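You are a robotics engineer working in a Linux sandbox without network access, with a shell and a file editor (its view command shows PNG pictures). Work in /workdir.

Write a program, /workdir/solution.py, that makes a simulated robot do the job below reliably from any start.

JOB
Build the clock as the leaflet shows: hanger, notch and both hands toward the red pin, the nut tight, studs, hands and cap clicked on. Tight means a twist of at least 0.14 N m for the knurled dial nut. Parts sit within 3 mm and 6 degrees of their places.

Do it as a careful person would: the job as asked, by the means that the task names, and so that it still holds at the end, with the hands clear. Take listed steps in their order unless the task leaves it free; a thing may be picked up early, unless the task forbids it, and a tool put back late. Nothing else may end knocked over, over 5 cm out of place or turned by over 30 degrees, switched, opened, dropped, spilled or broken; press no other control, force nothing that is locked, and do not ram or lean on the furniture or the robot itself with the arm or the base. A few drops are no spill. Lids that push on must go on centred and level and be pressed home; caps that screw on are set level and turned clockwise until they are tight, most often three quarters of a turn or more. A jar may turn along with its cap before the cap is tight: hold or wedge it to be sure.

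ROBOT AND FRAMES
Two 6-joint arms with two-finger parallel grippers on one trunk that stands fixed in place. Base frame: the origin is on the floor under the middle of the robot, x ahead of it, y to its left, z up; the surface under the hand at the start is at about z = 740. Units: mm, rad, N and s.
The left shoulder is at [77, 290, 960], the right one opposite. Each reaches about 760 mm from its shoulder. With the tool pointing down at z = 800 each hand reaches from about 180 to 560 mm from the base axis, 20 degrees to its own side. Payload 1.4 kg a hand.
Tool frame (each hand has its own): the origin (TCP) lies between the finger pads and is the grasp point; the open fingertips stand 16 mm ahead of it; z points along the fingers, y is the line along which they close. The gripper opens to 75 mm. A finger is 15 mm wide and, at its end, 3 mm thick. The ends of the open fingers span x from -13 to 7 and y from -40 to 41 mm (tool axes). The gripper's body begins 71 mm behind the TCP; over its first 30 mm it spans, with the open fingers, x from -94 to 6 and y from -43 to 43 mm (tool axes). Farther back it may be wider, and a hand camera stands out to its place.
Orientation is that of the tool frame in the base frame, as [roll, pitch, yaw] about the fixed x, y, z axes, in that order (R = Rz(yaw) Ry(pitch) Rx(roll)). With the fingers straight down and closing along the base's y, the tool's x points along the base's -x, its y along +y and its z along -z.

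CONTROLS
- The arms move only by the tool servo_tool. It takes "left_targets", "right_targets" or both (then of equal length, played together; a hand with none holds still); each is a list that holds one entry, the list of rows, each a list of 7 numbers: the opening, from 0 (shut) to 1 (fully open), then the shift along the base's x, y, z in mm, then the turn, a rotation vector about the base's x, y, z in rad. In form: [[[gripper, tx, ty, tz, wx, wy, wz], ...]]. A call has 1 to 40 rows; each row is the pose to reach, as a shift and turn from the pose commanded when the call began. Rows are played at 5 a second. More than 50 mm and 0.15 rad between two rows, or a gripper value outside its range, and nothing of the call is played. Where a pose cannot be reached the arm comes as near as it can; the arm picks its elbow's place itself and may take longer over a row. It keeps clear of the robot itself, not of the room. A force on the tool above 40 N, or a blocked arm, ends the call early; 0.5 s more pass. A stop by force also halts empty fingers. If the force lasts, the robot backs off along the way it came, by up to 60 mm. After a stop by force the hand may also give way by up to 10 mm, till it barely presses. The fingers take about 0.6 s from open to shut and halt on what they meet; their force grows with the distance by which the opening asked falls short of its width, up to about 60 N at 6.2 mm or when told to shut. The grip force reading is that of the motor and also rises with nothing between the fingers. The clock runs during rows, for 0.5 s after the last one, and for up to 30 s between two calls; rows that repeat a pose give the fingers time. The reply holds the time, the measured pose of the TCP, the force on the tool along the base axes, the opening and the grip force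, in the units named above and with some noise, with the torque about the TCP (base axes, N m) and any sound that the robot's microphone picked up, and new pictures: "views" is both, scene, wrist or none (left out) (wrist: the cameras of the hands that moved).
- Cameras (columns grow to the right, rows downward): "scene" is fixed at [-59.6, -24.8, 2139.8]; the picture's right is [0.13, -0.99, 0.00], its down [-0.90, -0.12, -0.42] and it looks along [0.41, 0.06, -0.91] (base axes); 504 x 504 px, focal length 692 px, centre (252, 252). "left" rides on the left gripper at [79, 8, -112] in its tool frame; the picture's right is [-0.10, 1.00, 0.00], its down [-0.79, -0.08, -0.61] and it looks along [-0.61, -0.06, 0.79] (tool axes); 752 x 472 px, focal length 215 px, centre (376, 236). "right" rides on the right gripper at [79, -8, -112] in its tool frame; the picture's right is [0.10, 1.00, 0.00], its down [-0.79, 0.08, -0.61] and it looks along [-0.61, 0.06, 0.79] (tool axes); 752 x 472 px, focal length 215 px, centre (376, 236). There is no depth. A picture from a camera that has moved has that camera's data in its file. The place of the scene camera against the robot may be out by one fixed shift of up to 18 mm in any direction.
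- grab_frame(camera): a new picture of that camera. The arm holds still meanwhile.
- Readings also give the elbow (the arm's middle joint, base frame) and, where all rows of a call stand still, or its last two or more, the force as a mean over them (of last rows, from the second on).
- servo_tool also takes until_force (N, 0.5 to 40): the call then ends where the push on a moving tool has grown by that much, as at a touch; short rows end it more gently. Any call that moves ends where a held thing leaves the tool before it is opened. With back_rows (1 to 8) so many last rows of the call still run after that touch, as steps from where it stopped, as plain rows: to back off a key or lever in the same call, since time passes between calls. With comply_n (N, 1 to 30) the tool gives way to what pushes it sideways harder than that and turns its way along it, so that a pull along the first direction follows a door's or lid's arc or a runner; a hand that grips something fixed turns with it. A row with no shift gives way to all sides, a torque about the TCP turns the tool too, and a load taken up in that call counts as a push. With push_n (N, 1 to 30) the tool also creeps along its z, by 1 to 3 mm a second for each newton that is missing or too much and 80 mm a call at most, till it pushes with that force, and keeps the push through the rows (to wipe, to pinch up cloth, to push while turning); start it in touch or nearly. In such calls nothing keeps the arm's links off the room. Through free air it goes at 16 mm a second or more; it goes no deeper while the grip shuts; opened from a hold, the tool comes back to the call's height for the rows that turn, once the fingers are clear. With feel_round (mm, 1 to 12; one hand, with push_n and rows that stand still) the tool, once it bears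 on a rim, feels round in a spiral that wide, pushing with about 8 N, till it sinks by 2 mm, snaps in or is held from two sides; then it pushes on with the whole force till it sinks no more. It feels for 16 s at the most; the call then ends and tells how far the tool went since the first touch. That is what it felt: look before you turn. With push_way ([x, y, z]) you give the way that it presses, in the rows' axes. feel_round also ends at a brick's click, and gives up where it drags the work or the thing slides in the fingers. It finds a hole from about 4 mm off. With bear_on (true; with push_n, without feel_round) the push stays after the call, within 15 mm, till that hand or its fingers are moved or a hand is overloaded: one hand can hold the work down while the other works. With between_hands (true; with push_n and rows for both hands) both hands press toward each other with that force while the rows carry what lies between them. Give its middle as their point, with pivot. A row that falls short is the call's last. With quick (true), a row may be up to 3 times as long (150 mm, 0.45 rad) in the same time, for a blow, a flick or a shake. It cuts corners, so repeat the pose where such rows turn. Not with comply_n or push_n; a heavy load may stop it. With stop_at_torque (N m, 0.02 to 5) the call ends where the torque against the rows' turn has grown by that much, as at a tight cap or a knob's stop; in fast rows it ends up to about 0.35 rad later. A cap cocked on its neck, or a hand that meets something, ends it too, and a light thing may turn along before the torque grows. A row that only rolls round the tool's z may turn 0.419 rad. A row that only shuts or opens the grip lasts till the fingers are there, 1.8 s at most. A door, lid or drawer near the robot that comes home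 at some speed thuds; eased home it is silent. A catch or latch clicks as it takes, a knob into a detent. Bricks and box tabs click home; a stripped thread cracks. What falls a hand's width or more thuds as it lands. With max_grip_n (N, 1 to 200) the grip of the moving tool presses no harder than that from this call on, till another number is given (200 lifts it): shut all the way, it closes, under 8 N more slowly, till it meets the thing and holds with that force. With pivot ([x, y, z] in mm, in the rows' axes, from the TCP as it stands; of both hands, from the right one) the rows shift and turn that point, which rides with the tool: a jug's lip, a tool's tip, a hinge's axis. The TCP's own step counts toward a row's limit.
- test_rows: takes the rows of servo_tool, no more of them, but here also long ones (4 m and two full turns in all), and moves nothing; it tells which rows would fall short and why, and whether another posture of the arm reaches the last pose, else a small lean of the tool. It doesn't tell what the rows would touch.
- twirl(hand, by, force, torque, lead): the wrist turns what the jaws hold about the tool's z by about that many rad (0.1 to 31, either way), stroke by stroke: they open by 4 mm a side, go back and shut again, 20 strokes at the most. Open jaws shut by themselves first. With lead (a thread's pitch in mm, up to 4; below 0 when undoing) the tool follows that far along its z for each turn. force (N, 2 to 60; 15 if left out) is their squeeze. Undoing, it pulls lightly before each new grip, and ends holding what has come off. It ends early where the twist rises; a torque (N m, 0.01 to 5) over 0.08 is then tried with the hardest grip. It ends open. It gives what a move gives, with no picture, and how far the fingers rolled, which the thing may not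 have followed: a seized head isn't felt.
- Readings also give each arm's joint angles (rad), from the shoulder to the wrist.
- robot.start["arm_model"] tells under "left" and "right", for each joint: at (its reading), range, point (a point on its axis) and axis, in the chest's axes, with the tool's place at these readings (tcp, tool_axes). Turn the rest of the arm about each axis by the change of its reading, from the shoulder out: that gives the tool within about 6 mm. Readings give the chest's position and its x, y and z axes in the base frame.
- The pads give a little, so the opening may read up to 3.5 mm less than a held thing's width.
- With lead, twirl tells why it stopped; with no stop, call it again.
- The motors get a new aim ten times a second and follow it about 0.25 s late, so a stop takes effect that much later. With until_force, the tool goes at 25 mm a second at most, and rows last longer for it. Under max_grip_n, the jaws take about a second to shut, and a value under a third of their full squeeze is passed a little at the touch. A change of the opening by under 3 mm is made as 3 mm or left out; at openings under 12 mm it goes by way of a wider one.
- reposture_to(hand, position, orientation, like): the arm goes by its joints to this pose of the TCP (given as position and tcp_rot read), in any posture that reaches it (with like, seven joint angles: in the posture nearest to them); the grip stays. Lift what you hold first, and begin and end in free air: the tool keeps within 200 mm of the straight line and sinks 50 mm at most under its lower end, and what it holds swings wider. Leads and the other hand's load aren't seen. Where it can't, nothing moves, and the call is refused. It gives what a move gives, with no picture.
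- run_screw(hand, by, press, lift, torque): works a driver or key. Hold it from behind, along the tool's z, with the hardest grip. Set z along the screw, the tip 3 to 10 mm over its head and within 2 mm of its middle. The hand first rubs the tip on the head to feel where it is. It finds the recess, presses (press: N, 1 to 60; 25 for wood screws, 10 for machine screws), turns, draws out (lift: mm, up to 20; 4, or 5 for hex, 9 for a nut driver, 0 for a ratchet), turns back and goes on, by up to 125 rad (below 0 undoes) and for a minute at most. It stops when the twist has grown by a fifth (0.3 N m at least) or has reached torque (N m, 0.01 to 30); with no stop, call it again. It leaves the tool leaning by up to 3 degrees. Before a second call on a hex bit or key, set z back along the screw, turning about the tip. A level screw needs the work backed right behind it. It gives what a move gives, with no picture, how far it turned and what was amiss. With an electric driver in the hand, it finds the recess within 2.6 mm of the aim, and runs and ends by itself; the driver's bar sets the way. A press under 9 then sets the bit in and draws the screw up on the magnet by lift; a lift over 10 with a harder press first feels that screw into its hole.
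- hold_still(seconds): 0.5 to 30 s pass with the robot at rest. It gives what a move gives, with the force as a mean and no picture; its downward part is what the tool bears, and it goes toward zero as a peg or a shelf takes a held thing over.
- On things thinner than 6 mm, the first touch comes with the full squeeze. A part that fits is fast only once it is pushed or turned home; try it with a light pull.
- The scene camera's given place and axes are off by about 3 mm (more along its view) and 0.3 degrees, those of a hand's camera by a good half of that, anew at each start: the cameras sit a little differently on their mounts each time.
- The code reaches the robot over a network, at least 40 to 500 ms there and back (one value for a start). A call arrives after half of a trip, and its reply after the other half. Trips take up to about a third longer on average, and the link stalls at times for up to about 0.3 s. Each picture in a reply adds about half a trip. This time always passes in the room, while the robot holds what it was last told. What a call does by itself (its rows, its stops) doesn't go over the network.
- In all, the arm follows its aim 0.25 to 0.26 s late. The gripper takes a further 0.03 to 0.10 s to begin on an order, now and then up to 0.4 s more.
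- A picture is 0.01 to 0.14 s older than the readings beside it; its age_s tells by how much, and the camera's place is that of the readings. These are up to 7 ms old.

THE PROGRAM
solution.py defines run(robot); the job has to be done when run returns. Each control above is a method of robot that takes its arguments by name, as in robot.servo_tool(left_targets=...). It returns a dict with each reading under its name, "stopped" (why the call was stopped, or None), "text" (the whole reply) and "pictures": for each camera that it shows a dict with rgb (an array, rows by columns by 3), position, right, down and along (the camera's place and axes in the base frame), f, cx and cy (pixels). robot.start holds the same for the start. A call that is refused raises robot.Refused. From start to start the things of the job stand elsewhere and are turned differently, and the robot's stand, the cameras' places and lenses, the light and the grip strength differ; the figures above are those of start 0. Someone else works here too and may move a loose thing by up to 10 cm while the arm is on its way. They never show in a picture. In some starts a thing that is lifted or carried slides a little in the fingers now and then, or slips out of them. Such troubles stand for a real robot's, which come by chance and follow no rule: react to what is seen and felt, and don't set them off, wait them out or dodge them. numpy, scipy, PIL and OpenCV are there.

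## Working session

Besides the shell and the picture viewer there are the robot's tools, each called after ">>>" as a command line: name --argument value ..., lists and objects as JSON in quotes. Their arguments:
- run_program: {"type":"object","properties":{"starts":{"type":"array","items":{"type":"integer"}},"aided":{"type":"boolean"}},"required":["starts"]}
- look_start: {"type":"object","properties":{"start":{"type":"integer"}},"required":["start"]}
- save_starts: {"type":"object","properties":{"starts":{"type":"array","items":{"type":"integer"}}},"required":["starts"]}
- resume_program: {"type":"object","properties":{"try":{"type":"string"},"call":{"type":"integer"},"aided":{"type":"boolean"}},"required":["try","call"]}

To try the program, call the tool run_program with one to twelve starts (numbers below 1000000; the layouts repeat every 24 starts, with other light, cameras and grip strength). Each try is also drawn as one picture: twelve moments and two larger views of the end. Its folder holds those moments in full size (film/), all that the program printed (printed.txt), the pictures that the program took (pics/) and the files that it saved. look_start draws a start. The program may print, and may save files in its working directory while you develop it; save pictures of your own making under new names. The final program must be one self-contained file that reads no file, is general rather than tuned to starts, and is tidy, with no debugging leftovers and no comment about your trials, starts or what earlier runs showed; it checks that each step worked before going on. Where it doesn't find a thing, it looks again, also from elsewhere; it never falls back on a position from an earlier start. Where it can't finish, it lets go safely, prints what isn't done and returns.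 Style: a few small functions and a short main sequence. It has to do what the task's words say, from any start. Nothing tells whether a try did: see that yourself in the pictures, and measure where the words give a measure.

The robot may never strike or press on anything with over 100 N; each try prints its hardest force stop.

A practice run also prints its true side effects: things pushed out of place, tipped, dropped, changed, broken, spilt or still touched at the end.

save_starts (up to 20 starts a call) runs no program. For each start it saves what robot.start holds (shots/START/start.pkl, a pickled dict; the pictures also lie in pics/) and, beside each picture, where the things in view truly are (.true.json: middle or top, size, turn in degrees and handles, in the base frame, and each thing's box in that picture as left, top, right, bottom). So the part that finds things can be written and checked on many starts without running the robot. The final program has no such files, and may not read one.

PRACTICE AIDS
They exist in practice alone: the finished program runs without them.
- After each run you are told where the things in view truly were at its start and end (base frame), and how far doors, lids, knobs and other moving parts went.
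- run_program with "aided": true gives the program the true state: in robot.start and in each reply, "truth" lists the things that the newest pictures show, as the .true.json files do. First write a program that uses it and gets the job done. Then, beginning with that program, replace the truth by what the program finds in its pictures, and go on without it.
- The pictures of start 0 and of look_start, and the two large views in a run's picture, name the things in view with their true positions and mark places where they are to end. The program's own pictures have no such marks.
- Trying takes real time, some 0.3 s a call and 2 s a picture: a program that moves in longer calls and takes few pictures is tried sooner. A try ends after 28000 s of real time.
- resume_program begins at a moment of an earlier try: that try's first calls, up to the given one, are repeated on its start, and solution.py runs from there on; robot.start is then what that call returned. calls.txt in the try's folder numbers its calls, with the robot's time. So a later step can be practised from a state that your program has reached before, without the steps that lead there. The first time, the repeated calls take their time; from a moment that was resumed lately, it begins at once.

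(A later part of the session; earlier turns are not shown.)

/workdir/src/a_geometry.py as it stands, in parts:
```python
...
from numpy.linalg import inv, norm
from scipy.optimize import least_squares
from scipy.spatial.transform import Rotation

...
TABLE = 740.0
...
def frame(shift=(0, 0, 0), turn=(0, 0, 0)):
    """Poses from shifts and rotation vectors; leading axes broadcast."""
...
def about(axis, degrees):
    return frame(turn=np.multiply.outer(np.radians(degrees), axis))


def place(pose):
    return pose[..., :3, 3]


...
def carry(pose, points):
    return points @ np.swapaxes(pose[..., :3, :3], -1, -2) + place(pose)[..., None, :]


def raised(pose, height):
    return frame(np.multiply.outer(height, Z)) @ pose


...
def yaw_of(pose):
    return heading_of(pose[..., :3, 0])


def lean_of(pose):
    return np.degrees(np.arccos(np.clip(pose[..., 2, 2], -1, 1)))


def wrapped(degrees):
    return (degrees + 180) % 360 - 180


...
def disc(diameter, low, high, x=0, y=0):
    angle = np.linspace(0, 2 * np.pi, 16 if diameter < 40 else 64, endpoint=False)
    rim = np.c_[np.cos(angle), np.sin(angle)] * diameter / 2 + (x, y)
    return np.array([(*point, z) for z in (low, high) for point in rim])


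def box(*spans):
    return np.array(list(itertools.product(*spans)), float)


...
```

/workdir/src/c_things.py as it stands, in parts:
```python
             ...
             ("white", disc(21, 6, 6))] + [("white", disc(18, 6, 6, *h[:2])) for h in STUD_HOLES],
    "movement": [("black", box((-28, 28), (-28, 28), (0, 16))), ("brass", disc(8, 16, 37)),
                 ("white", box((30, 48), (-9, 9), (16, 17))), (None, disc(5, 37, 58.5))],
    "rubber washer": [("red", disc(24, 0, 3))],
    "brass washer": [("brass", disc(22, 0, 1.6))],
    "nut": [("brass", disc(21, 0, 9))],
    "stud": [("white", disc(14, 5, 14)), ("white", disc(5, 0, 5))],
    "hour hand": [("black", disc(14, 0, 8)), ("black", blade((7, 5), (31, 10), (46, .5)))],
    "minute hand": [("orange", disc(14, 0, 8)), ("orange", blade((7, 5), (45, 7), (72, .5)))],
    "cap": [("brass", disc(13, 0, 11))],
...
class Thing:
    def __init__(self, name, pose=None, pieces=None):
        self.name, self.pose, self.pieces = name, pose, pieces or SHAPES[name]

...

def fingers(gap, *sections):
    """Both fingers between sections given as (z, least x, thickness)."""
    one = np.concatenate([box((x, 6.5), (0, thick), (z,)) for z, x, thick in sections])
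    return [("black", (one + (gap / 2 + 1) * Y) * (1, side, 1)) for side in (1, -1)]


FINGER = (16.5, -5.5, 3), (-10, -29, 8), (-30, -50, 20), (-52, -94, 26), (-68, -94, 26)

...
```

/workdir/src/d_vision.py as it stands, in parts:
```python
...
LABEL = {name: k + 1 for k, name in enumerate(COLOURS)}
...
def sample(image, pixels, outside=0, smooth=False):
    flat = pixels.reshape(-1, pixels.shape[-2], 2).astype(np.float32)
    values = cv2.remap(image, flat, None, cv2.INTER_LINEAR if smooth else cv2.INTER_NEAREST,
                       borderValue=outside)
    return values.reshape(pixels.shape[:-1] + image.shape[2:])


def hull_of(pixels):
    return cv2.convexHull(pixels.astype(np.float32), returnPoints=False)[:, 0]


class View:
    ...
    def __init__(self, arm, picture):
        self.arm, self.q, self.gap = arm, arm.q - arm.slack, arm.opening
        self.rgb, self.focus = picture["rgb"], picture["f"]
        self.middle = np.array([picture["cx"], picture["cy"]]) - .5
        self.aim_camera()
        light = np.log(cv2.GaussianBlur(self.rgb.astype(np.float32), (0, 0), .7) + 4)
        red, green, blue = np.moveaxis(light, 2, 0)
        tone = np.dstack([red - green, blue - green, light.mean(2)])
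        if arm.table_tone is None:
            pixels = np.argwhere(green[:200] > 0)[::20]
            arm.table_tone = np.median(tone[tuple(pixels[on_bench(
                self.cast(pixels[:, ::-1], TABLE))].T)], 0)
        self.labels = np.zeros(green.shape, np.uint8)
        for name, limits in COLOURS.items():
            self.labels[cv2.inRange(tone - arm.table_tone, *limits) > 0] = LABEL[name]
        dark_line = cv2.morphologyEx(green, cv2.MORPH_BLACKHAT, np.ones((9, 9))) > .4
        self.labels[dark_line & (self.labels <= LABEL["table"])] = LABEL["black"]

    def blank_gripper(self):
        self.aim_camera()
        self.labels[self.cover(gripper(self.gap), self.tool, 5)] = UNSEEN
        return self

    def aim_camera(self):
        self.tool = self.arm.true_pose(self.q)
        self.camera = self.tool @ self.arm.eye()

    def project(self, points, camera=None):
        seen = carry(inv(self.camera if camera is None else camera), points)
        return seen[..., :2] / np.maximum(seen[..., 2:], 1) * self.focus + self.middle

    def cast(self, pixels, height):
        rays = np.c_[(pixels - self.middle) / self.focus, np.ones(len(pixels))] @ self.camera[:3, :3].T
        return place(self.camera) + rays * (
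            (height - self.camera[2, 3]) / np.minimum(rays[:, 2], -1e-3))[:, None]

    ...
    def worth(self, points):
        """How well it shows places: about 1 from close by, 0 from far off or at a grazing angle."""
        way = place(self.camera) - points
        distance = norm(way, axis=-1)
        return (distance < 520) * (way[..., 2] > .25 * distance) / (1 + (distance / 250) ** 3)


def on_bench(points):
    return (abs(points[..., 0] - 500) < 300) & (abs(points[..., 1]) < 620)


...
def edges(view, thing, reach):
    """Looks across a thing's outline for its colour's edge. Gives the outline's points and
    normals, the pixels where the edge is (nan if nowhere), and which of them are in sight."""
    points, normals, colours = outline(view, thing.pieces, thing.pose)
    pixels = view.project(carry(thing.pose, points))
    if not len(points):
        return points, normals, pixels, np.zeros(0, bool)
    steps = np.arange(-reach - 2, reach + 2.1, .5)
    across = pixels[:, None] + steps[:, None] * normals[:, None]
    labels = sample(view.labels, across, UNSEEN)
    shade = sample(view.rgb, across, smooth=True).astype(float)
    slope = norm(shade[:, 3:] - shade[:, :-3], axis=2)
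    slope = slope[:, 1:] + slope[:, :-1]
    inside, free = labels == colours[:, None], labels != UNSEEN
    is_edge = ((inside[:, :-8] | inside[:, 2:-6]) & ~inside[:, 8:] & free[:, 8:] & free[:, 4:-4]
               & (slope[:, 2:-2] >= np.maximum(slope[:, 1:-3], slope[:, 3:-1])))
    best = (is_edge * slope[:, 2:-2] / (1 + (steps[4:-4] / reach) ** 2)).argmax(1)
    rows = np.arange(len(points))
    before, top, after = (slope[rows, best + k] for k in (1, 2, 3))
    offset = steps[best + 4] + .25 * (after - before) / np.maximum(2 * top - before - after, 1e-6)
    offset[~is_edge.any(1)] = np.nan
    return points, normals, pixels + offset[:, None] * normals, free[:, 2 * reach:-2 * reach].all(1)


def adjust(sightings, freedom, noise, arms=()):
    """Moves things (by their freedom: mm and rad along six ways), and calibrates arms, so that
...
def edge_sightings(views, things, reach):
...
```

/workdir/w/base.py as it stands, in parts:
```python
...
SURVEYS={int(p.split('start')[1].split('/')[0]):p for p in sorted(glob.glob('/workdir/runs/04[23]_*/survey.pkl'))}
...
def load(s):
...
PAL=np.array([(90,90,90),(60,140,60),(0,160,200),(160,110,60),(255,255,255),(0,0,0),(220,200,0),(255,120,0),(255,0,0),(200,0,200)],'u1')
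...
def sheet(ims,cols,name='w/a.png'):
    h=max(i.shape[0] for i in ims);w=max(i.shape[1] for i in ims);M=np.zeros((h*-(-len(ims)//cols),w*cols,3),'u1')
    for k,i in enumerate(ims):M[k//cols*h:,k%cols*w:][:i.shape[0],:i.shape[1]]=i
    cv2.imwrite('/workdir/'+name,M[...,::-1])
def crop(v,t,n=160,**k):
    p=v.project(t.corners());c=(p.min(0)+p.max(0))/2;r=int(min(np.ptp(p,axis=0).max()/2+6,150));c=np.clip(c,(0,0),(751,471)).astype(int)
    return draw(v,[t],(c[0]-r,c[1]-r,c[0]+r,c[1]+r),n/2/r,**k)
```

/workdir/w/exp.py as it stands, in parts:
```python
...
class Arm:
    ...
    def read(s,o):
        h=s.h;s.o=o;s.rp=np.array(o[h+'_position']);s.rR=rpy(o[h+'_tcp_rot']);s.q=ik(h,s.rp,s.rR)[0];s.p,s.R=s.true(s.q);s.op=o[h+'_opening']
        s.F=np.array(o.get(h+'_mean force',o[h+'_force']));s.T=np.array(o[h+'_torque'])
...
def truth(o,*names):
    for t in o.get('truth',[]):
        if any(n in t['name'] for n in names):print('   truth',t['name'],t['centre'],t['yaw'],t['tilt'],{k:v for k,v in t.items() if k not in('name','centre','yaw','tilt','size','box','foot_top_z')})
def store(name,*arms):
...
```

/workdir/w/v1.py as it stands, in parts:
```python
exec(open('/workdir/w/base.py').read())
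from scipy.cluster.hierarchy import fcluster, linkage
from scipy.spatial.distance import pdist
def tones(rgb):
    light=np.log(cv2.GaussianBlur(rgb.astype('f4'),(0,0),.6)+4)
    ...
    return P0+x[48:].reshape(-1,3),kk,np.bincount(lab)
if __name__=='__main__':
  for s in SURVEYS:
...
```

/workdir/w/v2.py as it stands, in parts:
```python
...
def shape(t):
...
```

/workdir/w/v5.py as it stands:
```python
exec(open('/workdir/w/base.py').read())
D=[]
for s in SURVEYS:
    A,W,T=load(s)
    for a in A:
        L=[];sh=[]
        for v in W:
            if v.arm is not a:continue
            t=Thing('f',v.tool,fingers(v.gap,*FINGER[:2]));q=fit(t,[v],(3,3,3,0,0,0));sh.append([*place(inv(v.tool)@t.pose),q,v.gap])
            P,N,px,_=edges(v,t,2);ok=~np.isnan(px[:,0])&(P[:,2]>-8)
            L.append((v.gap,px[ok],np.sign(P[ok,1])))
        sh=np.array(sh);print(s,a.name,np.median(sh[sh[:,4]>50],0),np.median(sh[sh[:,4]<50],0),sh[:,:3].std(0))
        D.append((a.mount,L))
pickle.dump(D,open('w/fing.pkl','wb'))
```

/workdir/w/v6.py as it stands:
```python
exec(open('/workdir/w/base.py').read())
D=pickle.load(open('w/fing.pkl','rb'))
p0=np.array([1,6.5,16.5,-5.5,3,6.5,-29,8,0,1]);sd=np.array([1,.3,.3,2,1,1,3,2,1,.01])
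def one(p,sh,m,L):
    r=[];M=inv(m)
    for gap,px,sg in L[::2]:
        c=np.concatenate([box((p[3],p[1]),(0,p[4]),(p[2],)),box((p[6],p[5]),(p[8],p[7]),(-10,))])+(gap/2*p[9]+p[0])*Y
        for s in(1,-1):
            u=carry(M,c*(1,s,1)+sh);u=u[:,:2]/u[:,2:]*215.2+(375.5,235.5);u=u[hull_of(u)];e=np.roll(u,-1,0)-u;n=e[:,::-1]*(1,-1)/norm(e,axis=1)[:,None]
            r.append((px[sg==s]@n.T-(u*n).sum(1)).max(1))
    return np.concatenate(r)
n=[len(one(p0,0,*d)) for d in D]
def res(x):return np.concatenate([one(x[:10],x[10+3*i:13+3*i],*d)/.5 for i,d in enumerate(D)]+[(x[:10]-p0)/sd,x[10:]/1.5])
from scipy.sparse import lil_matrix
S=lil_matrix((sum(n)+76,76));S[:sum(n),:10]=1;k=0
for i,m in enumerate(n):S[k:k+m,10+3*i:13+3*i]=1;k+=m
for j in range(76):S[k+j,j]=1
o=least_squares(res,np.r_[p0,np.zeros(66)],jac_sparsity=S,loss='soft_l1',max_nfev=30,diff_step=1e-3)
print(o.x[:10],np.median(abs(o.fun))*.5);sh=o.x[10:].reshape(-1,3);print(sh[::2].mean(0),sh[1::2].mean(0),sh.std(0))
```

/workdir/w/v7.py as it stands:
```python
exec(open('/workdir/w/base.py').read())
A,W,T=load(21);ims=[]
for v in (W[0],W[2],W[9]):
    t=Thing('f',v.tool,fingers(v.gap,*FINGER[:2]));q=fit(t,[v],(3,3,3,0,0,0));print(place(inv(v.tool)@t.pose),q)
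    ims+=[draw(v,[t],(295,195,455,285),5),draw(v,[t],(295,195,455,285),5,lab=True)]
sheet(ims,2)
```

View /workdir/w/a.png

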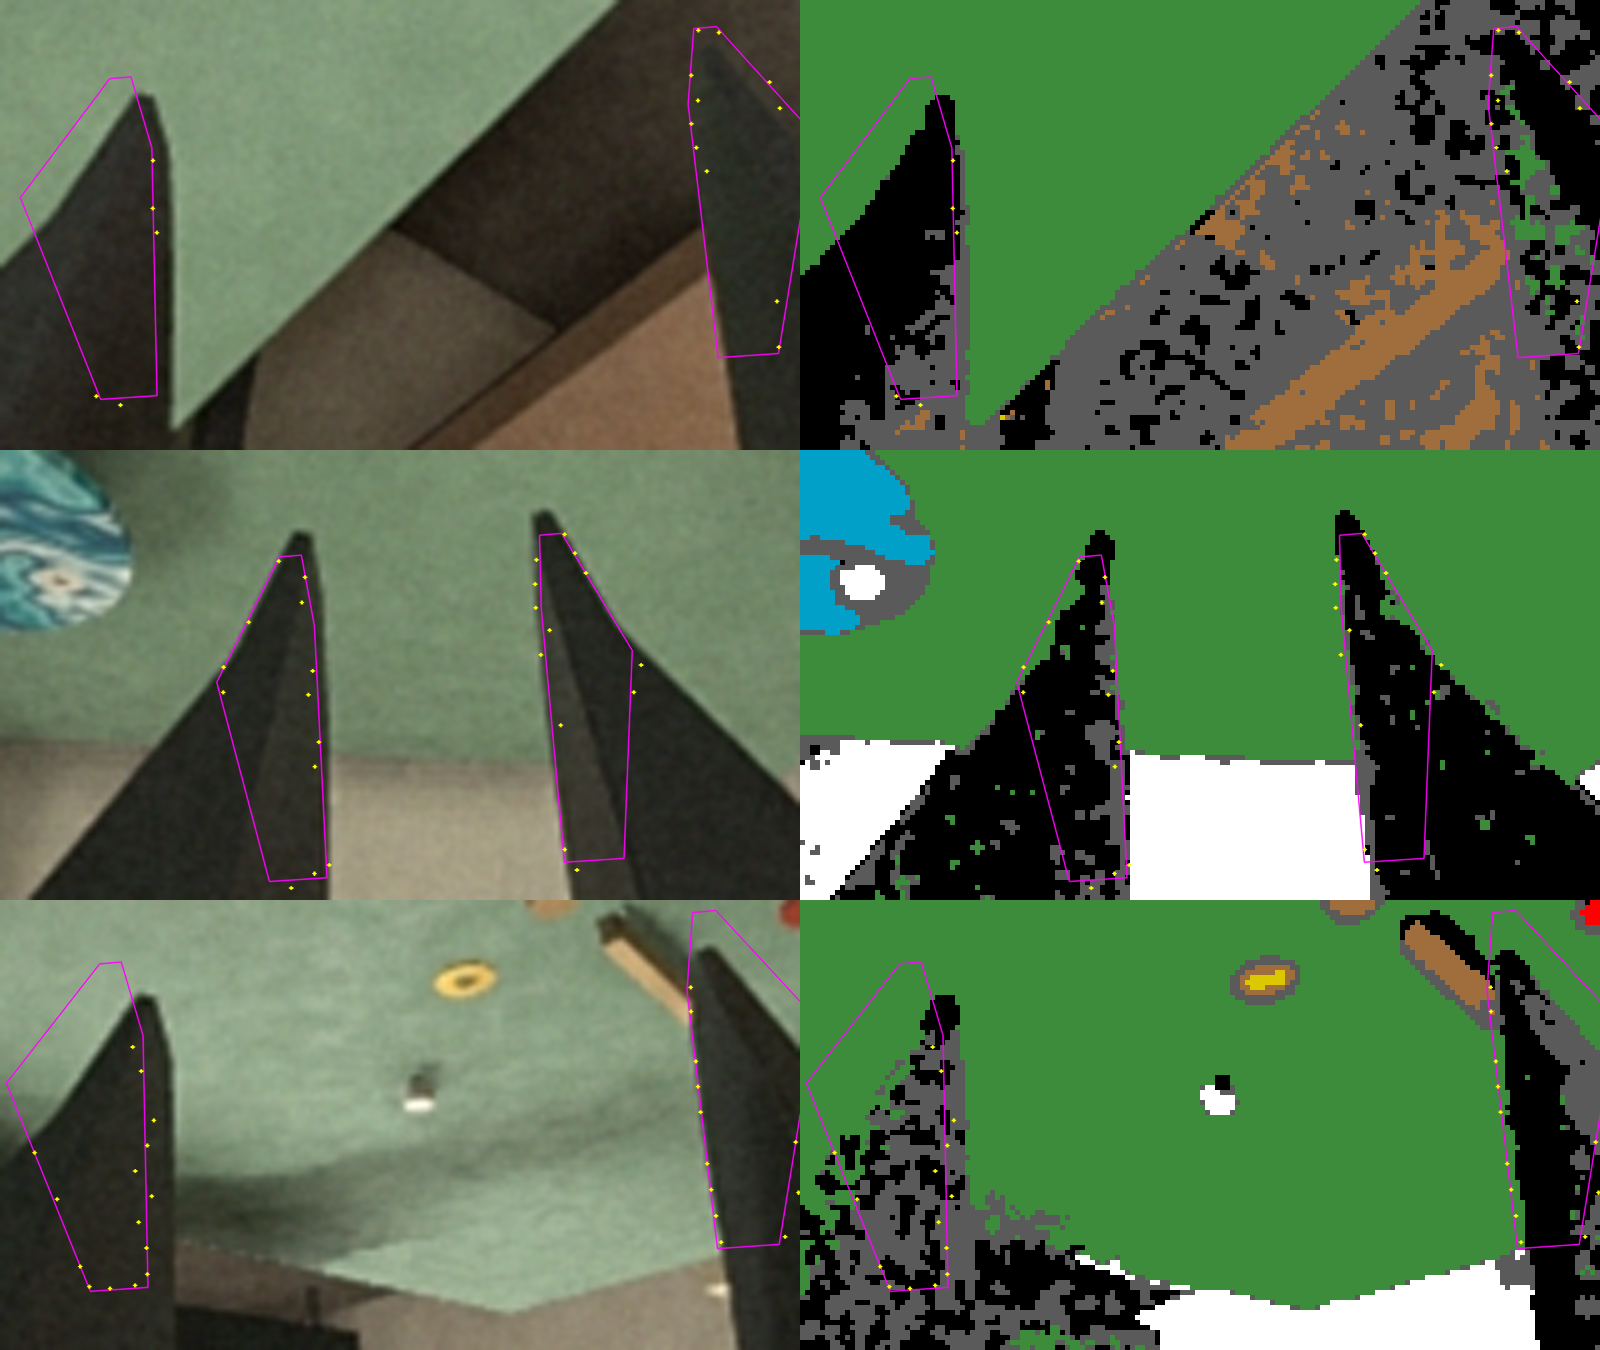

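```bash
cd /workdir && python3 - <<'E'
p='/workdir/src/d_vision.py';s=open(p).read()
s=s.replace('''        dark_line = cv2.morphologyEx(green, cv2.MORPH_BLACKHAT, np.ones((9, 9))) > .4
        self.labels[dark_line & (self.labels <= LABEL["table"])] = LABEL["black"]
''','''        around = cv2.morphologyEx(tone[..., 2], cv2.MORPH_CLOSE, np.ones((31, 31)))
        dark = tone[..., 2] < np.maximum(around - .5, arm.table_tone[2] - 1.15)
        self.labels[dark & (self.labels <= LABEL["table"])] = LABEL["black"]
''')
s=s.replace("(slope[:, 2:-2] >= np.maximum(slope[:, 1:-3], slope[:, 3:-1])))","(slope[:, 2:-2] >= np.maximum(slope[:, 1:-3], slope[:, 3:-1]).clip(16)))")
open(p,'w').write(s)
p='/workdir/src/c_things.py';s=open(p).read()
s=s.replace("FINGER = (16.5, -5.5, 3), (-10, -29, 8),","FINGER = (16.5, -5.5, 2.6), (-3, -21, 6.5),")
open(p,'w').write(s)
E
python3 w/v7.py; python3 w/v5.py; sed -i 's/p0=np.array(\[1,6.5,16.5,-5.5,3,6.5,-29,8,0,1\])/p0=np.array([1,6.5,16.5,-5.5,3,6.5,-21,6.5,0,1])/; s/(-10,))/(-3,))/' w/v6.py; sed -i 's/P\[:,2\]>-8/P[:,2]>-2/' w/v5.py;  python3 w/v5.py >/dev/null; python3 w/v6.py
```

```text
[-5.69  2.16  2.69] 0.39655172413793105
[-8.16  2.17  6.4 ] 0.6206896551724138
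[-5.61  2.28  2.31] 0.5517241379310345
20 left [-3.41 -0.36  1.1   0.6  75.1 ] [-6.01 -0.61  5.57  0.6  29.9 ] [1.07 0.1  1.85]
20 right [ 0.56  1.86 -2.64  0.3  74.8 ] [-4.36  4.03  6.17  0.62 30.2 ] [2.2  1.1  3.86]
11 left [ 0.39  1.11 -1.61  0.58 74.5 ] [-1.38  1.04  1.22  0.55 30.2 ] [0.73 0.05 1.17]
11 right [-1.85  0.97  1.84  0.6  74.8 ] [-4.35  1.15  6.08  0.59 30.  ] [1.   0.08 1.67]
12 left [-5.17  0.75  3.4   0.57 75.  ] [-7.61  0.54  7.15  0.57 30.5 ] [1.12 0.23 1.95]
12 right [-2.83  1.08  1.8   0.59 75.  ] [-5.09  1.28  4.91  0.59 30.2 ] [0.92 0.09 1.46]
18 left [-3.28  0.76  1.62  0.62 75.1 ] [-5.3   0.62  4.73  0.5  30.  ] [0.9  0.07 1.43]
18 right [-0.78 -0.87  1.85  0.6  74.8 ] [-2.93 -0.65  5.49  0.59 30.  ] [0.94 0.1  1.66]
2 left [-1.36 -2.47 -1.92  0.6  75.  ] [-3.61 -2.73  1.62  0.6  30.2 ] [0.91 0.13 1.48]
2 right [-0.52  0.13 -2.26  0.61 74.5 ] [-2.96  0.33  1.9   0.6  30.  ] [1.05 0.09 1.73]
21 left [-5.52  2.3   2.31  0.55 74.9 ] [-8.13  2.16  6.4   0.6  30.4 ] [2.88 0.24 1.52]
21 right [-4.88 -0.17  3.94  0.62 74.9 ] [-7.31  0.06  8.23  0.6  30.4 ] [1.   0.09 1.71]
22 left [-3.34 -2.06  3.22  0.53 75.  ] [-5.99 -2.34  7.7   0.57 30.8 ] [1.03 0.11 1.76]
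22 right [-5.28  2.13  1.53  0.31 74.9 ] [-8.91  3.18  6.73  0.52 30.6 ] [3.59 1.22 3.62]
23 left [-4.88 -0.2   4.97  0.62 75.  ] [-7.39 -0.43  9.58  0.57 30.  ] [1.02 0.11 1.76]
23 right [-2.53 -0.39  2.    0.6  75.  ] [-4.64 -0.18  5.64  0.62 30.1 ] [0.89 0.1  1.46]
3 left [-6.29 -2.14  2.74  0.62 74.7 ] [-8.89 -2.44  7.39  0.6  30.  ] [1.05 0.12 1.83]
3 right [-2.35  1.31  2.14  0.59 75.1 ] [-4.54  1.49  5.6   0.59 30.3 ] [0.88 0.08 1.48]
7 left [-2.01 -0.23  0.85  0.62 74.9 ] [-4.42 -0.44  5.1   0.59 30.2 ] [0.97 0.09 1.68]
7 right [-5.18 -0.88  4.85  0.6  74.9 ] [-7.98 -0.69  9.57  0.6  29.5 ] [1.6  0.41 2.83]
8 left [-3.53 -0.64  4.03  0.59 74.7 ] [-5.87 -0.83  8.08  0.6  29.8 ] [0.93 0.08 1.64]
8 right [-4.13  2.57  4.53  0.59 75.  ] [-6.28  2.79  8.16  0.6  30.2 ] [1.37 0.59 2.42]
[  0.19   5.71  14.92  -5.52   2.61   6.03 -20.3    5.6   -0.09   0.99] 0.10567256487374266
[-0.4  -0.02 -0.32] [0.01 0.67 0.08] [1.82 1.47 1.92]
```

View /workdir/w/a.png

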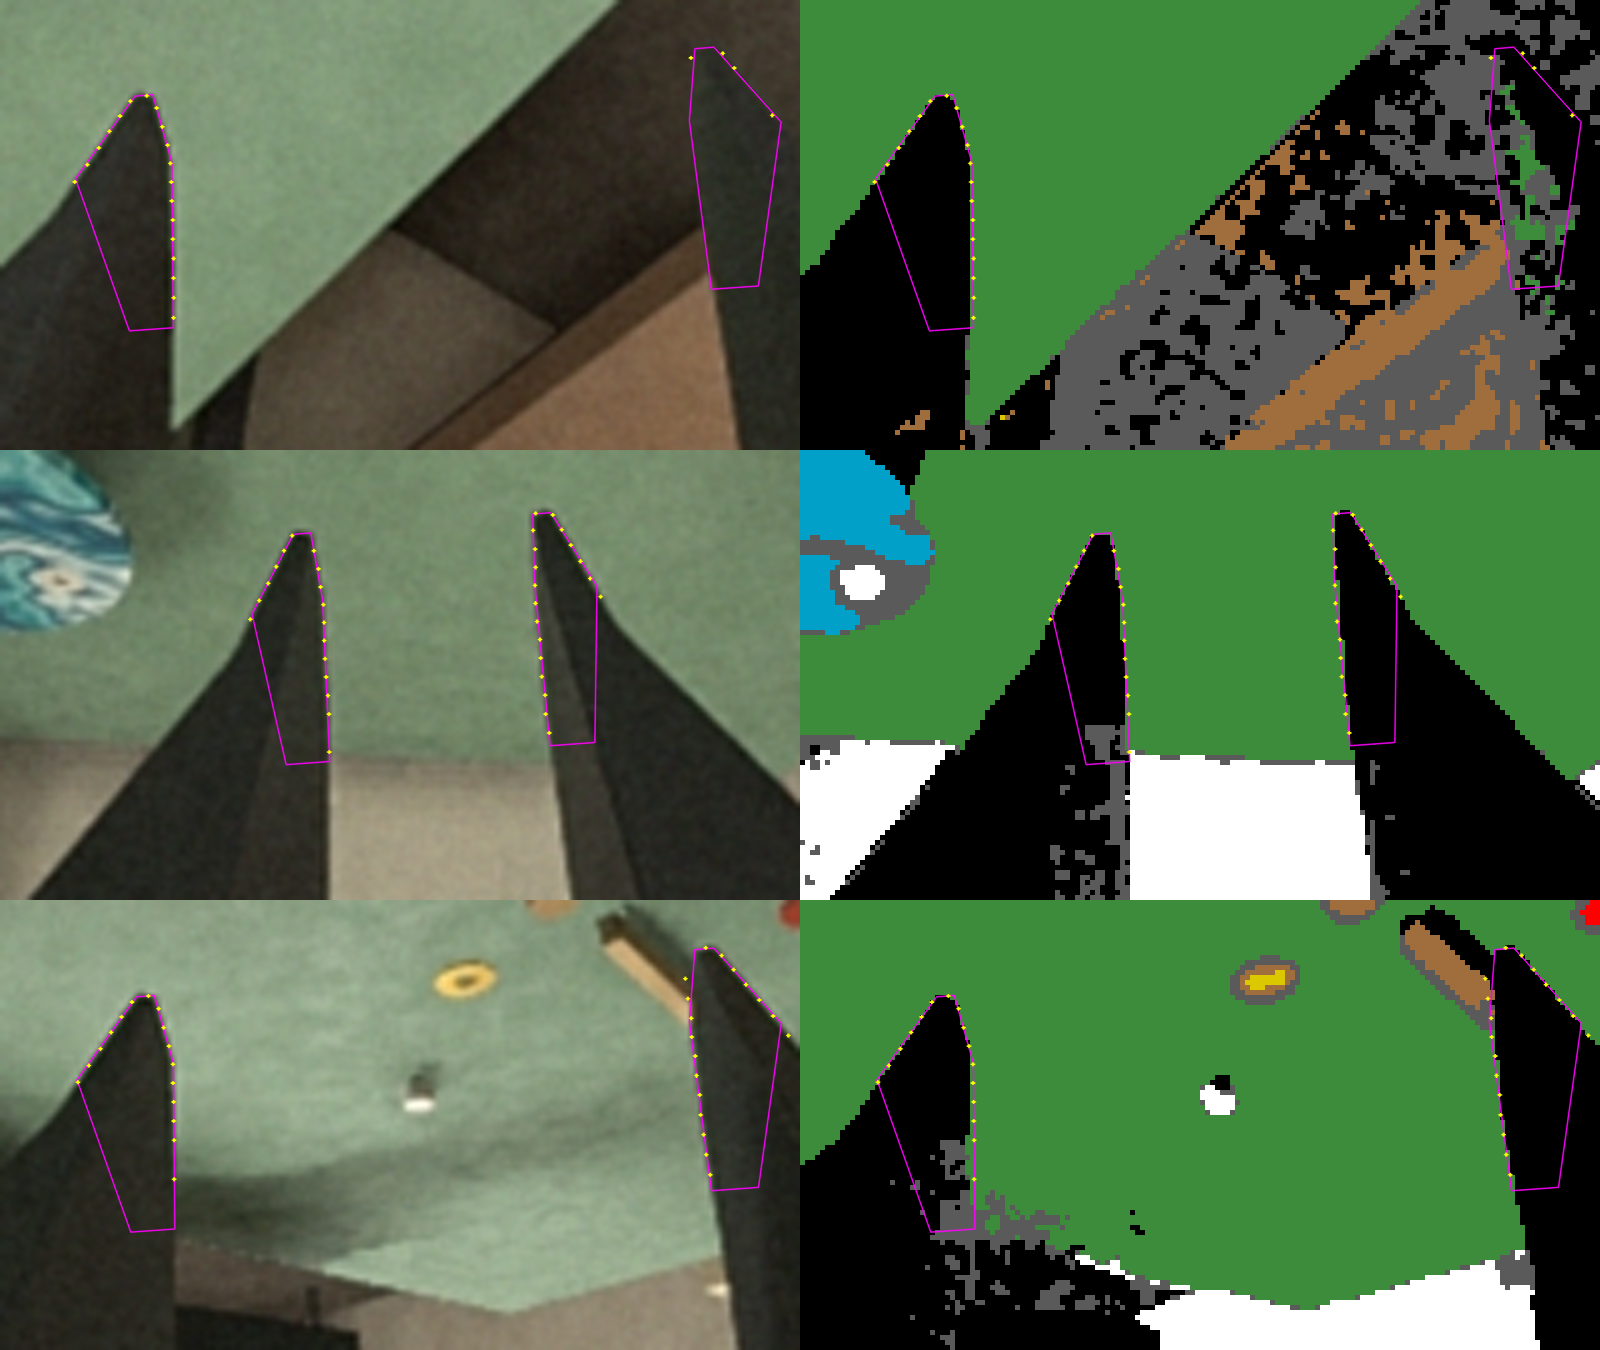

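```bash
cd /workdir && python3 - <<'E'
p='/workdir/src/c_things.py';s=open(p).read()
a=s.index('def fingers(')
s=s[:a]+'''# A finger's sections as (z, least x, most x, thickness).
FINGER = ((16.3, -4, 3.5, 2.4), (14.9, -5.5, 5.7, 2.6), (-3, -20.3, 6, 5.6), (-10, -29, 6.5, 8),
          (-30, -50, 6.5, 21), (-52, -94, 6.5, 27), (-68, -94, 6.5, 27))


def fingers(gap, sections):
    one = np.concatenate([box((low, high), (0, thick), (z,)) for z, low, high, thick in sections])
    return [("black", (one + gap / 2 * Y) * (1, side, 1)) for side in (1, -1)]


def gripper(gap):
    body = [("black", box((-94, 5), (-44, 44), (-88, -64))), ("black", disc(62, -150, -88, -44))]
    return body + [piece for pair in zip(FINGER, FINGER[1:]) for piece in fingers(gap, pair)]
'''
open(p,'w').write(s)
p='/workdir/src/a_geometry.py';s=open(p).read()
s=s.replace("from scipy.optimize import least_squares\n","from scipy.cluster.hierarchy import fcluster, linkage\nfrom scipy.spatial.distance import pdist\n")
open(p,'w').write(s)
E
cat > src/e_survey.py <<'E'


# ------------------------------------------------------- finding and calibrating

FLAT = (6, 6, 0, 0, 0, .15)             # freedom of a thing that stands on something known
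ANY_WAY = (6, 6, 3, .15, .15, .15)
MARK_HEIGHTS = {"white": (749.5, .5), "brass": (744, 2), "red": (741.5, .3)}


def calibrate_mount(arm, views):
    """Finds the camera's true place on the hand from the fingertips in its pictures."""
    shifts = []
    for view in views:
        tips = Thing("fingertips", view.tool, fingers(view.gap, FINGER[:3]))
        if fit(tips, [view], (3, 3, 3, 0, 0, 0), (8, 5, 3, 2)) > .45:
            shifts.append(place(inv(view.tool) @ tips.pose))
    if shifts:
        arm.mount = frame(-np.median(shifts, 0)) @ arm.mount


def marks(view):
    """The small coloured patches that stand alone on the table: (colour, pixel)."""
    for colour in MARK_HEIGHTS:
        _, owner, boxes, _ = cv2.connectedComponentsWithStats(np.uint8(view.labels == LABEL[colour]))
        for k, (x, y, width, height, area) in enumerate(boxes):
            if 20 < area < 1500 and min(x, y) > 5 and x + width < owner.shape[1] - 5:
                window = np.s_[y - 5:y + height + 5, x - 5:x + width + 5]
                rim = (cv2.dilate(np.uint8(owner[window] == k), np.ones((11, 11)))
                       > cv2.dilate(np.uint8(owner[window] == k), np.ones((7, 7))))
                if np.isin(view.labels[window][rim], (LABEL["table"], LABEL["black"])).mean() > .85:
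                    yield colour, np.array([x + (width - 1) / 2, y + (height - 1) / 2])


def calibrate_roughly(arms, views):
    """Matches the marks among the views, ever more closely, and calibrates the arms on them."""
    seen = [(view, *mark) for view in views for mark in marks(view)]
    for radius in (70, 35, 18, 10, 10):
        spots = [view.cast(pixel[None], MARK_HEIGHTS[colour][0])[0] for view, colour, pixel in seen]
        near = [k for k, spot in enumerate(spots) if on_bench(spot) and seen[k][0].worth(spot)]
        apart = (pdist([spots[k] + 1e3 * LABEL[seen[k][1]] * Z for k in near])
                 + 1e3 * (pdist([[views.index(seen[k][0])] for k in near]) == 0))
        groups = fcluster(linkage(apart, "average"), radius, "distance")
        sightings, freedom = [], {}
        for group in np.flatnonzero(np.bincount(groups) > 2):
            members = np.array(near)[groups == group]
            mark = Thing("mark", frame(np.median([spots[k] for k in members], 0)))
            freedom[mark] = (50, 50, MARK_HEIGHTS[seen[members[0]][1]][1], 0, 0, 0)
            sightings += [(seen[k][0], mark, np.zeros((2, 3)), np.eye(2), [seen[k][2]] * 2)
                          for k in members]
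        adjust(sightings, freedom, radius / 12, arms)
        for view in views:
            view.aim_camera()


def calibrate_finely(arms, views, things):
    for reach in (4, 3, 2):
        freedom = {thing: FLAT if thing.name != "stud" or lean_of(thing.pose) < 1 else ANY_WAY
                   for thing in things}
        adjust(edge_sightings(views, things, reach), freedom, reach / 2, arms)
        for view in views:
            view.aim_camera()


def top_view(views, height):
    """For each cell of the map and each label, how much the views show it at that height."""
    points = np.dstack([CELLS, np.full(MAP_SIZE, height)])
    votes = np.zeros((UNSEEN + 1,) + MAP_SIZE, np.float32)
    for view in views:
        labels = sample(view.labels, view.project(points), UNSEEN)
        votes[(labels, *np.indices(MAP_SIZE))] += view.worth(points)
    return votes


def footprint(things, margin):
    mask = np.zeros(MAP_SIZE, np.uint8)
    for thing in things:
        for _, corners in thing.pieces:
            cells = (carry(thing.pose, corners)[:, 1::-1] - MAP_LOW[::-1]) / CELL
            cv2.fillConvexPoly(mask, cells[hull_of(cells)].round().astype(np.int32), 1)
    size = 2 * round(margin / CELL) + 1
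    return cv2.dilate(mask, cv2.getStructuringElement(cv2.MORPH_ELLIPSE, (size, size))) > 0


def likely_spots(thing, views, others, rest):
    """Where the colour of a thing's main piece shows most, other than on known things."""
    colour, corners = thing.pieces[0]
    height = rest + (corners[:, 2].max() if thing.name in ("jig", "dial") else corners[:, 2].mean())
    votes = top_view(views, height)
    rivals = votes[LABEL[colour]] + votes[LABEL["table"]] + .2 * votes[:UNSEEN].sum(0)
    share = votes[LABEL[colour]] / (rivals + .1) * on_bench(CELLS) * ~footprint(others, 0)
    size = np.ptp(corners[:, 1]) / CELL
    share = cv2.GaussianBlur(share.astype(np.float32), (0, 0), size / 4)
    peaks = np.argwhere((share > .15) & (share == cv2.dilate(share, np.ones((7, 7)))))
    peaks = peaks[np.argsort(-share[tuple(peaks.T)])][:8 if size < 20 else 3]
    return [(*(CELLS[tuple(peak)] - corners[:, :2].mean(0)), rest) for peak in peaks]


def stances(thing):
    """The ways in which a thing may rest, as groups of poses about the origin."""
    turns = about(Z, np.arange(0, 360, 6))
    if thing.name in ("movement", "dial", "hour hand", "minute hand"):
        return [turns]
    if thing.name == "jig":
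        return [about(Z, np.arange(-30, 31, 3))]
    if thing.name != "stud":
        return [np.eye(4)[None]]
    leans = [about(Y, lean) @ frame((0, 0, -9)) for lean in (0, 180, 90, 50)]
    upright, flipped, lying, leaning = (raised(p, -thing.corners(p)[:, 2].min()) for p in leans)
    return [upright[None], raised(upright, 9)[None], flipped[None],
            turns[::3] @ lying, turns[::3] @ leaning]


def agreement(thing, views, poses):
    """How much of a thing would show its own colours in each of these poses."""
    score = 0
    for colour, corners in thing.pieces:
        if colour:
            inner = carry(poses, corners.mean(0) + .75 * (corners - corners.mean(0)))
            score = score + sum(
                (sample(view.labels, view.project(inner)) == LABEL[colour]).mean(-1) for view in views)
    return score


def best_views(views, spot, count):
    """The views that show a spot best."""
    def merit(view):
        return view.worth(spot) * (sample(view.labels, view.project(spot[None]), UNSEEN) != UNSEEN)[0]
    return [view for view in sorted(views, key=merit)[-count:] if merit(view)]


def locate(thing, views, spot, groups, spread):
    """Tries a thing near a spot in each group of stances; gives the best match and its pose."""
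    views, results = best_views(views, np.add(spot, thing.pieces[0][1].mean(0)), 6), [(0, None)]
    shifts = frame(spot + box(*[np.linspace(-spread, spread, 5)] * 2, (0,)))
    for group in groups if views else ():
        poses = (shifts[:, None] @ group).reshape(-1, 4, 4)
        trial = Thing(thing.name, poses[np.argmax(agreement(thing, views, poses))])
        match = fit(trial, views, FLAT, (7, 4, 3, 2) if spread > 4 else (4, 3, 2))
        results.append((match - .04 * (len(results) > 1), trial.pose))
    return max(results, key=lambda result: result[0])


def find(thing, views, others, rest=TABLE):
    """Looks for a thing all over the views; tells whether it was found."""
    size = np.ptp(thing.pieces[0][1][:, 1])
    results = [locate(thing, views, spot, stances(thing), max(3, size / 14))
               for spot in likely_spots(thing, views, others, rest)]
    print("   ", thing.name, [(round(m, 2), place(p).round().tolist(), round(lean_of(p))) for m, p in results if m])
    match, pose = max(results + [(0, None)], key=lambda result: result[0])
    thing.pose = pose if match > .4 else None
    return match > .4
E
cat > w/v8.py <<'E'
exec(open('/workdir/w/base.py').read())
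NAMES=['jig','dial','movement','minute hand','hour hand','rubber washer','nut','brass washer','cap']+['stud']*4
def truepose(t):
    n=t['name'];P=frame([*t['centre'][:2],t['foot_top_z'][0]])@about(Z,t['yaw']+90)
    return P@frame((-11 if 'move' in n else -19.5 if 'hour h' in n else -32.5 if 'minute' in n else 0,0,0))
def report(things,T):
    R=[]
    for t in things:
        c=[truepose(u) for u in T if t.name in u['name'].replace('minute','minute' if 'minute' in t.name else '').replace('dial nut','nut')]
        if t.pose is None:print('MISSING',t.name);continue
        if not c:J=t;continue
        P=min(c,key=lambda P:norm(place(P)-place(t.pose)));R.append((t,P))
    p=np.array([place(P) for t,P in R]);d=np.array([place(t.pose@frame((0,0,7*(t.name=='stud'))))-place(P) for t,P in R])[:,:2];good=norm(d-np.median(d,0),axis=1)<7
    M=np.zeros((len(p),2,3));M[:,0,0]=M[:,1,1]=1;M[:,0,2]=-p[:,1];M[:,1,2]=p[:,0]-500
    g=np.linalg.lstsq(M[good].reshape(-1,3),d[good].ravel(),rcond=None)[0];r=d-M@g;G=frame((500+g[0],g[1],0))@about(Z,np.degrees(g[2]))@frame((-500,0,0))
    print(' rms %.2f'%r[good].std(),'; '.join(f"{t.name[:4]} {e[0]:.1f} {e[1]:.1f}"+(f" y{wrapped(yaw_of(inv(G)@t.pose)-yaw_of(P)):.1f}" if t.name[:3] in'dia mov min hou' else '')+(f" l{lean_of(t.pose):.0f} z{t.pose[2,3]:.0f}" if t.name=='stud' and (lean_of(t.pose)>1 or t.pose[2,3]>741) else '') for (t,P),e in zip(R,r)))
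    print('  jig',place(inv(G)@things[0].pose)-place([P for t,P in R if t.name=='dial'][0]),yaw_of(inv(G)@things[0].pose).round(2))
    return G
if __name__=='__main__':
  for s in map(int,sys.argv[1:]) if sys.argv[1:] else SURVEYS:
    A,W,T=load(s);t0=time.time();print('==',s)
    for a in A:calibrate_mount(a,[v for v in W if v.arm is a])
    for v in W:v.blank_gripper()
    t1=time.time();calibrate_roughly(A,W);t2=time.time();things=[Thing(n) for n in NAMES]
    for t in things:find(t,W,[u for u in things if u.pose is not None and u.name!='dial' and not(t.name=='stud' and u.name=='nut')],792 if t.name=='dial' else TABLE)
    t3=time.time();F=[t for t in things if t.pose is not None];report(things,T);calibrate_finely(A,W,F);t4=time.time()
    G=report(things,T);print('  times',np.diff([t0,t1,t2,t3,t4]),'prior',[(((a.errors-USUAL)/SPREAD)**2).sum().round() for a in A])
    pickle.dump(([(a.mount,a.errors) for a in A],[(t.name,t.pose) for t in things],G),open(f'/workdir/w/cal_{s}.pkl','wb'))
    sheet([crop(v,t,125) for t in F for v in (best_views(W,t.corners().mean(0),6)*6)[:6]],12)
E
sed -i 's/self.name, self.pose, self.pieces = name, pose, pieces or SHAPES\[name\]/self.name, self.pose, self.pieces = name, pose, pieces or SHAPES[name]/' src/c_things.py; python3 w/v8.py 12
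```

```text
== 12
    jig [(np.float64(0.78), [511.0, 49.0, 740.0], 0)]
    dial [(np.float64(0.68), [567.0, 285.0, 792.0], 0), (np.float64(0.06), [745.0, 7.0, 792.0], 0)]
    movement [(np.float64(0.39), [232.0, 109.0, 740.0], 0), (np.float64(0.04), [544.0, 259.0, 740.0], 0), (np.float64(0.07), [558.0, 340.0, 740.0], 0)]
    minute hand [(np.float64(0.81), [454.0, 165.0, 740.0], 0), (np.float64(0.26), [492.0, 184.0, 740.0], 0)]
    hour hand [(np.float64(0.11), [250.0, 122.0, 740.0], 0), (np.float64(0.1), [212.0, 99.0, 740.0], 0), (np.float64(0.11), [212.0, 123.0, 740.0], 0), (np.float64(0.85), [339.0, -47.0, 740.0], 0), (np.float64(0.18), [545.0, 255.0, 740.0], 0), (np.float64(0.31), [360.0, -28.0, 740.0], 0), (np.float64(0.23), [538.0, 319.0, 740.0], 0), (np.float64(0.29), [259.0, 74.0, 740.0], 0)]
    rubber washer [(np.float64(1.0), [474.0, -56.0, 740.0], 0), (np.float64(0.07), [613.0, 108.0, 740.0], 0), (np.float64(0.17), [764.0, 276.0, 740.0], 0)]
    nut [(np.float64(0.91), [511.0, -117.0, 740.0], 0), (np.float64(0.26), [542.0, -57.0, 740.0], 0), (np.float64(0.5), [440.0, -209.0, 740.0], 0), (np.float64(0.26), [235.0, 126.0, 740.0], 0), (np.float64(0.09), [202.0, 115.0, 740.0], 0)]
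    brass washer [(np.float64(0.44), [543.0, -57.0, 740.0], 0), (np.float64(0.91), [440.0, -209.0, 740.0], 0), (np.float64(0.1), [560.0, -100.0, 740.0], 0), (np.float64(0.57), [514.0, -117.0, 740.0], 0)]
    cap [(np.float64(0.7), [541.0, -52.0, 740.0], 0), (np.float64(0.27), [231.0, 121.0, 740.0], 0), (np.float64(0.19), [205.0, 112.0, 740.0], 0), (np.float64(0.39), [439.0, -204.0, 740.0], 0)]
    stud [(np.float64(0.27), [244.0, 96.0, 754.0], 180), (np.float64(0.31), [722.0, 177.0, 749.0], 0), (np.float64(0.19), [743.0, -129.0, 740.0], 0), (np.float64(0.28), [727.0, 125.0, 754.0], 180), (np.float64(0.35), [731.0, 109.0, 740.0], 0), (np.float64(0.42), [739.0, -75.0, 740.0], 0), (np.float64(0.3), [735.0, 53.0, 740.0], 0), (np.float64(0.69), [531.0, -61.0, 742.0], 50)]
    stud [(np.float64(0.27), [244.0, 96.0, 754.0], 180), (np.float64(0.31), [722.0, 177.0, 749.0], 0), (np.float64(0.19), [743.0, -129.0, 740.0], 0), (np.float64(0.28), [727.0, 125.0, 754.0], 180), (np.float64(0.35), [731.0, 109.0, 740.0], 0), (np.float64(0.42), [739.0, -75.0, 740.0], 0), (np.float64(0.3), [735.0, 53.0, 740.0], 0), (np.float64(0.33), [730.0, 82.0, 754.0], 180)]
    stud [(np.float64(0.27), [244.0, 96.0, 754.0], 180), (np.float64(0.31), [722.0, 177.0, 749.0], 0), (np.float64(0.19), [743.0, -129.0, 740.0], 0), (np.float64(0.28), [727.0, 125.0, 754.0], 180), (np.float64(0.35), [731.0, 109.0, 740.0], 0), (np.float64(0.3), [735.0, 53.0, 740.0], 0), (np.float64(0.33), [728.0, -67.0, 749.0], 0), (np.float64(0.33), [730.0, 82.0, 754.0], 180)]
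    stud [(np.float64(0.27), [244.0, 96.0, 754.0], 180), (np.float64(0.31), [722.0, 177.0, 749.0], 0), (np.float64(0.19), [743.0, -129.0, 740.0], 0), (np.float64(0.28), [727.0, 125.0, 754.0], 180), (np.float64(0.35), [731.0, 109.0, 740.0], 0), (np.float64(0.3), [735.0, 53.0, 740.0], 0), (np.float64(0.33), [728.0, -67.0, 749.0], 0), (np.float64(0.33), [730.0, 82.0, 754.0], 180)]
MISSING movement
MISSING stud
MISSING stud
 rms 0.38 dial 0.4 0.7 y-0.3; minu -0.6 0.3 y0.8; hour 0.1 -0.0 y-0.0; rubb 0.0 -0.0; nut 0.1 -0.0; bras 0.2 0.4; cap -0.3 -0.6; stud 0.1 -0.7 l50 z742; stud 138.0 98.5
  jig [ -54.73 -235.26  -52.  ] 0.17
MISSING movement
MISSING stud
MISSING stud
 rms 0.50 dial 0.3 1.4 y-0.1; minu -0.3 0.7 y0.5; hour -0.1 0.0 y0.4; rubb 0.1 -0.4; nut 0.3 -0.3; bras 0.1 0.0; cap -0.2 -0.9; stud -0.2 -0.5 l48 z742; stud 138.2 98.1
  jig [ -54.2 -235.   -52. ] 0.02
  times [ 0.25  1.23 10.15  2.36] prior [np.float64(29.0), np.float64(26.0)]
```

View /workdir/w/a.png

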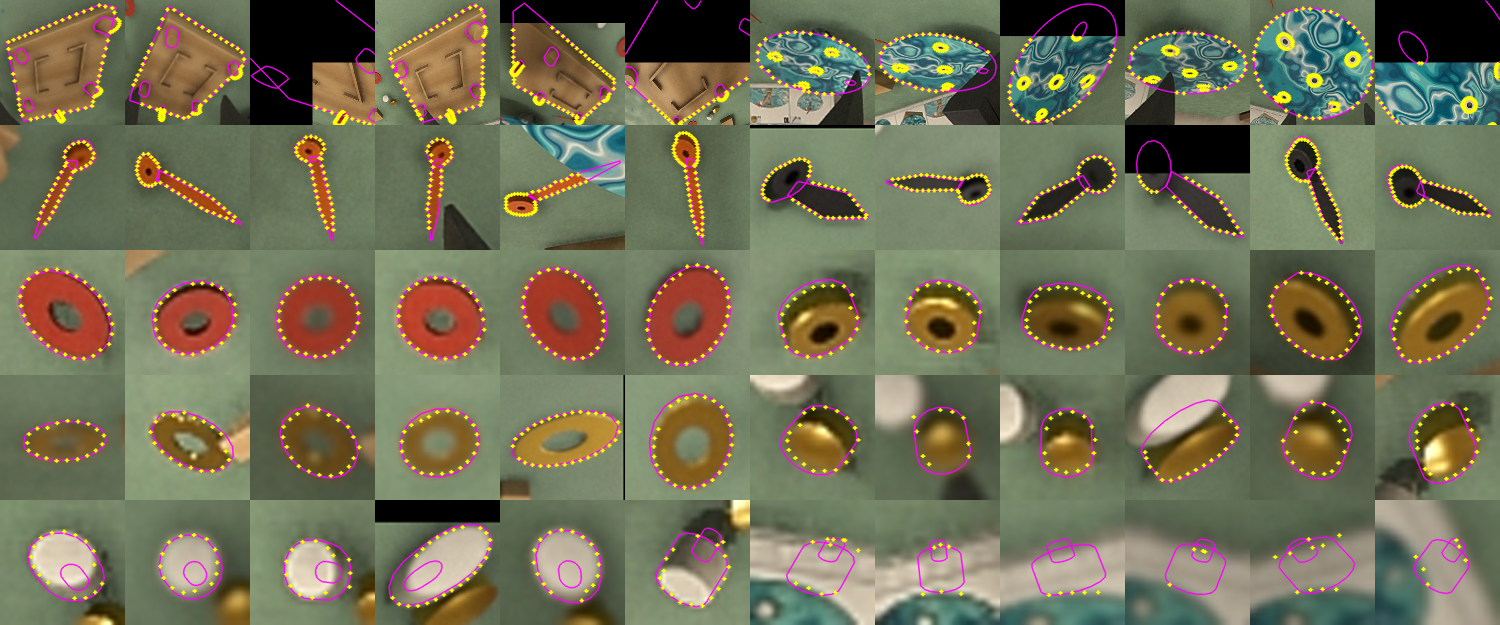

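```bash
cd /workdir && cat >> w/base.py <<'E'
def rough(s):
    A,W,T=load(s)
    for a in A:calibrate_mount(a,[v for v in W if v.arm is a])
    for v in W:v.blank_gripper()
    calibrate_roughly(A,W);return A,W,T
E
cat > w/v9.py <<'E'
exec(open('/workdir/w/base.py').read())
ims=[]
for s in map(int,sys.argv[1:]):
    A,W,T=rough(s);V=top_view(W,742)
    tot=V[:UNSEEN].sum(0);im=np.einsum('kxy,kc->xyc',V[:UNSEEN],PAL[:UNSEEN].astype('f4'))/(tot[...,None]+1e-3)
    fr=np.clip(V[1]/.3,0,1)[...,None]*[0,255,0]+(V[1]/(tot+1e-3))[...,None]*[255,0,0]
    for x in(im,fr):
        x=np.ascontiguousarray(x.astype('u1')[::-1,::-1]);x[np.arange(49,400,50),::4]=255;x[::4,np.arange(49,700,50)]=255;ims.append(x)
sheet(ims,2)
E
python3 w/v9.py 12 20 11 22
```

```text
(no output)
```

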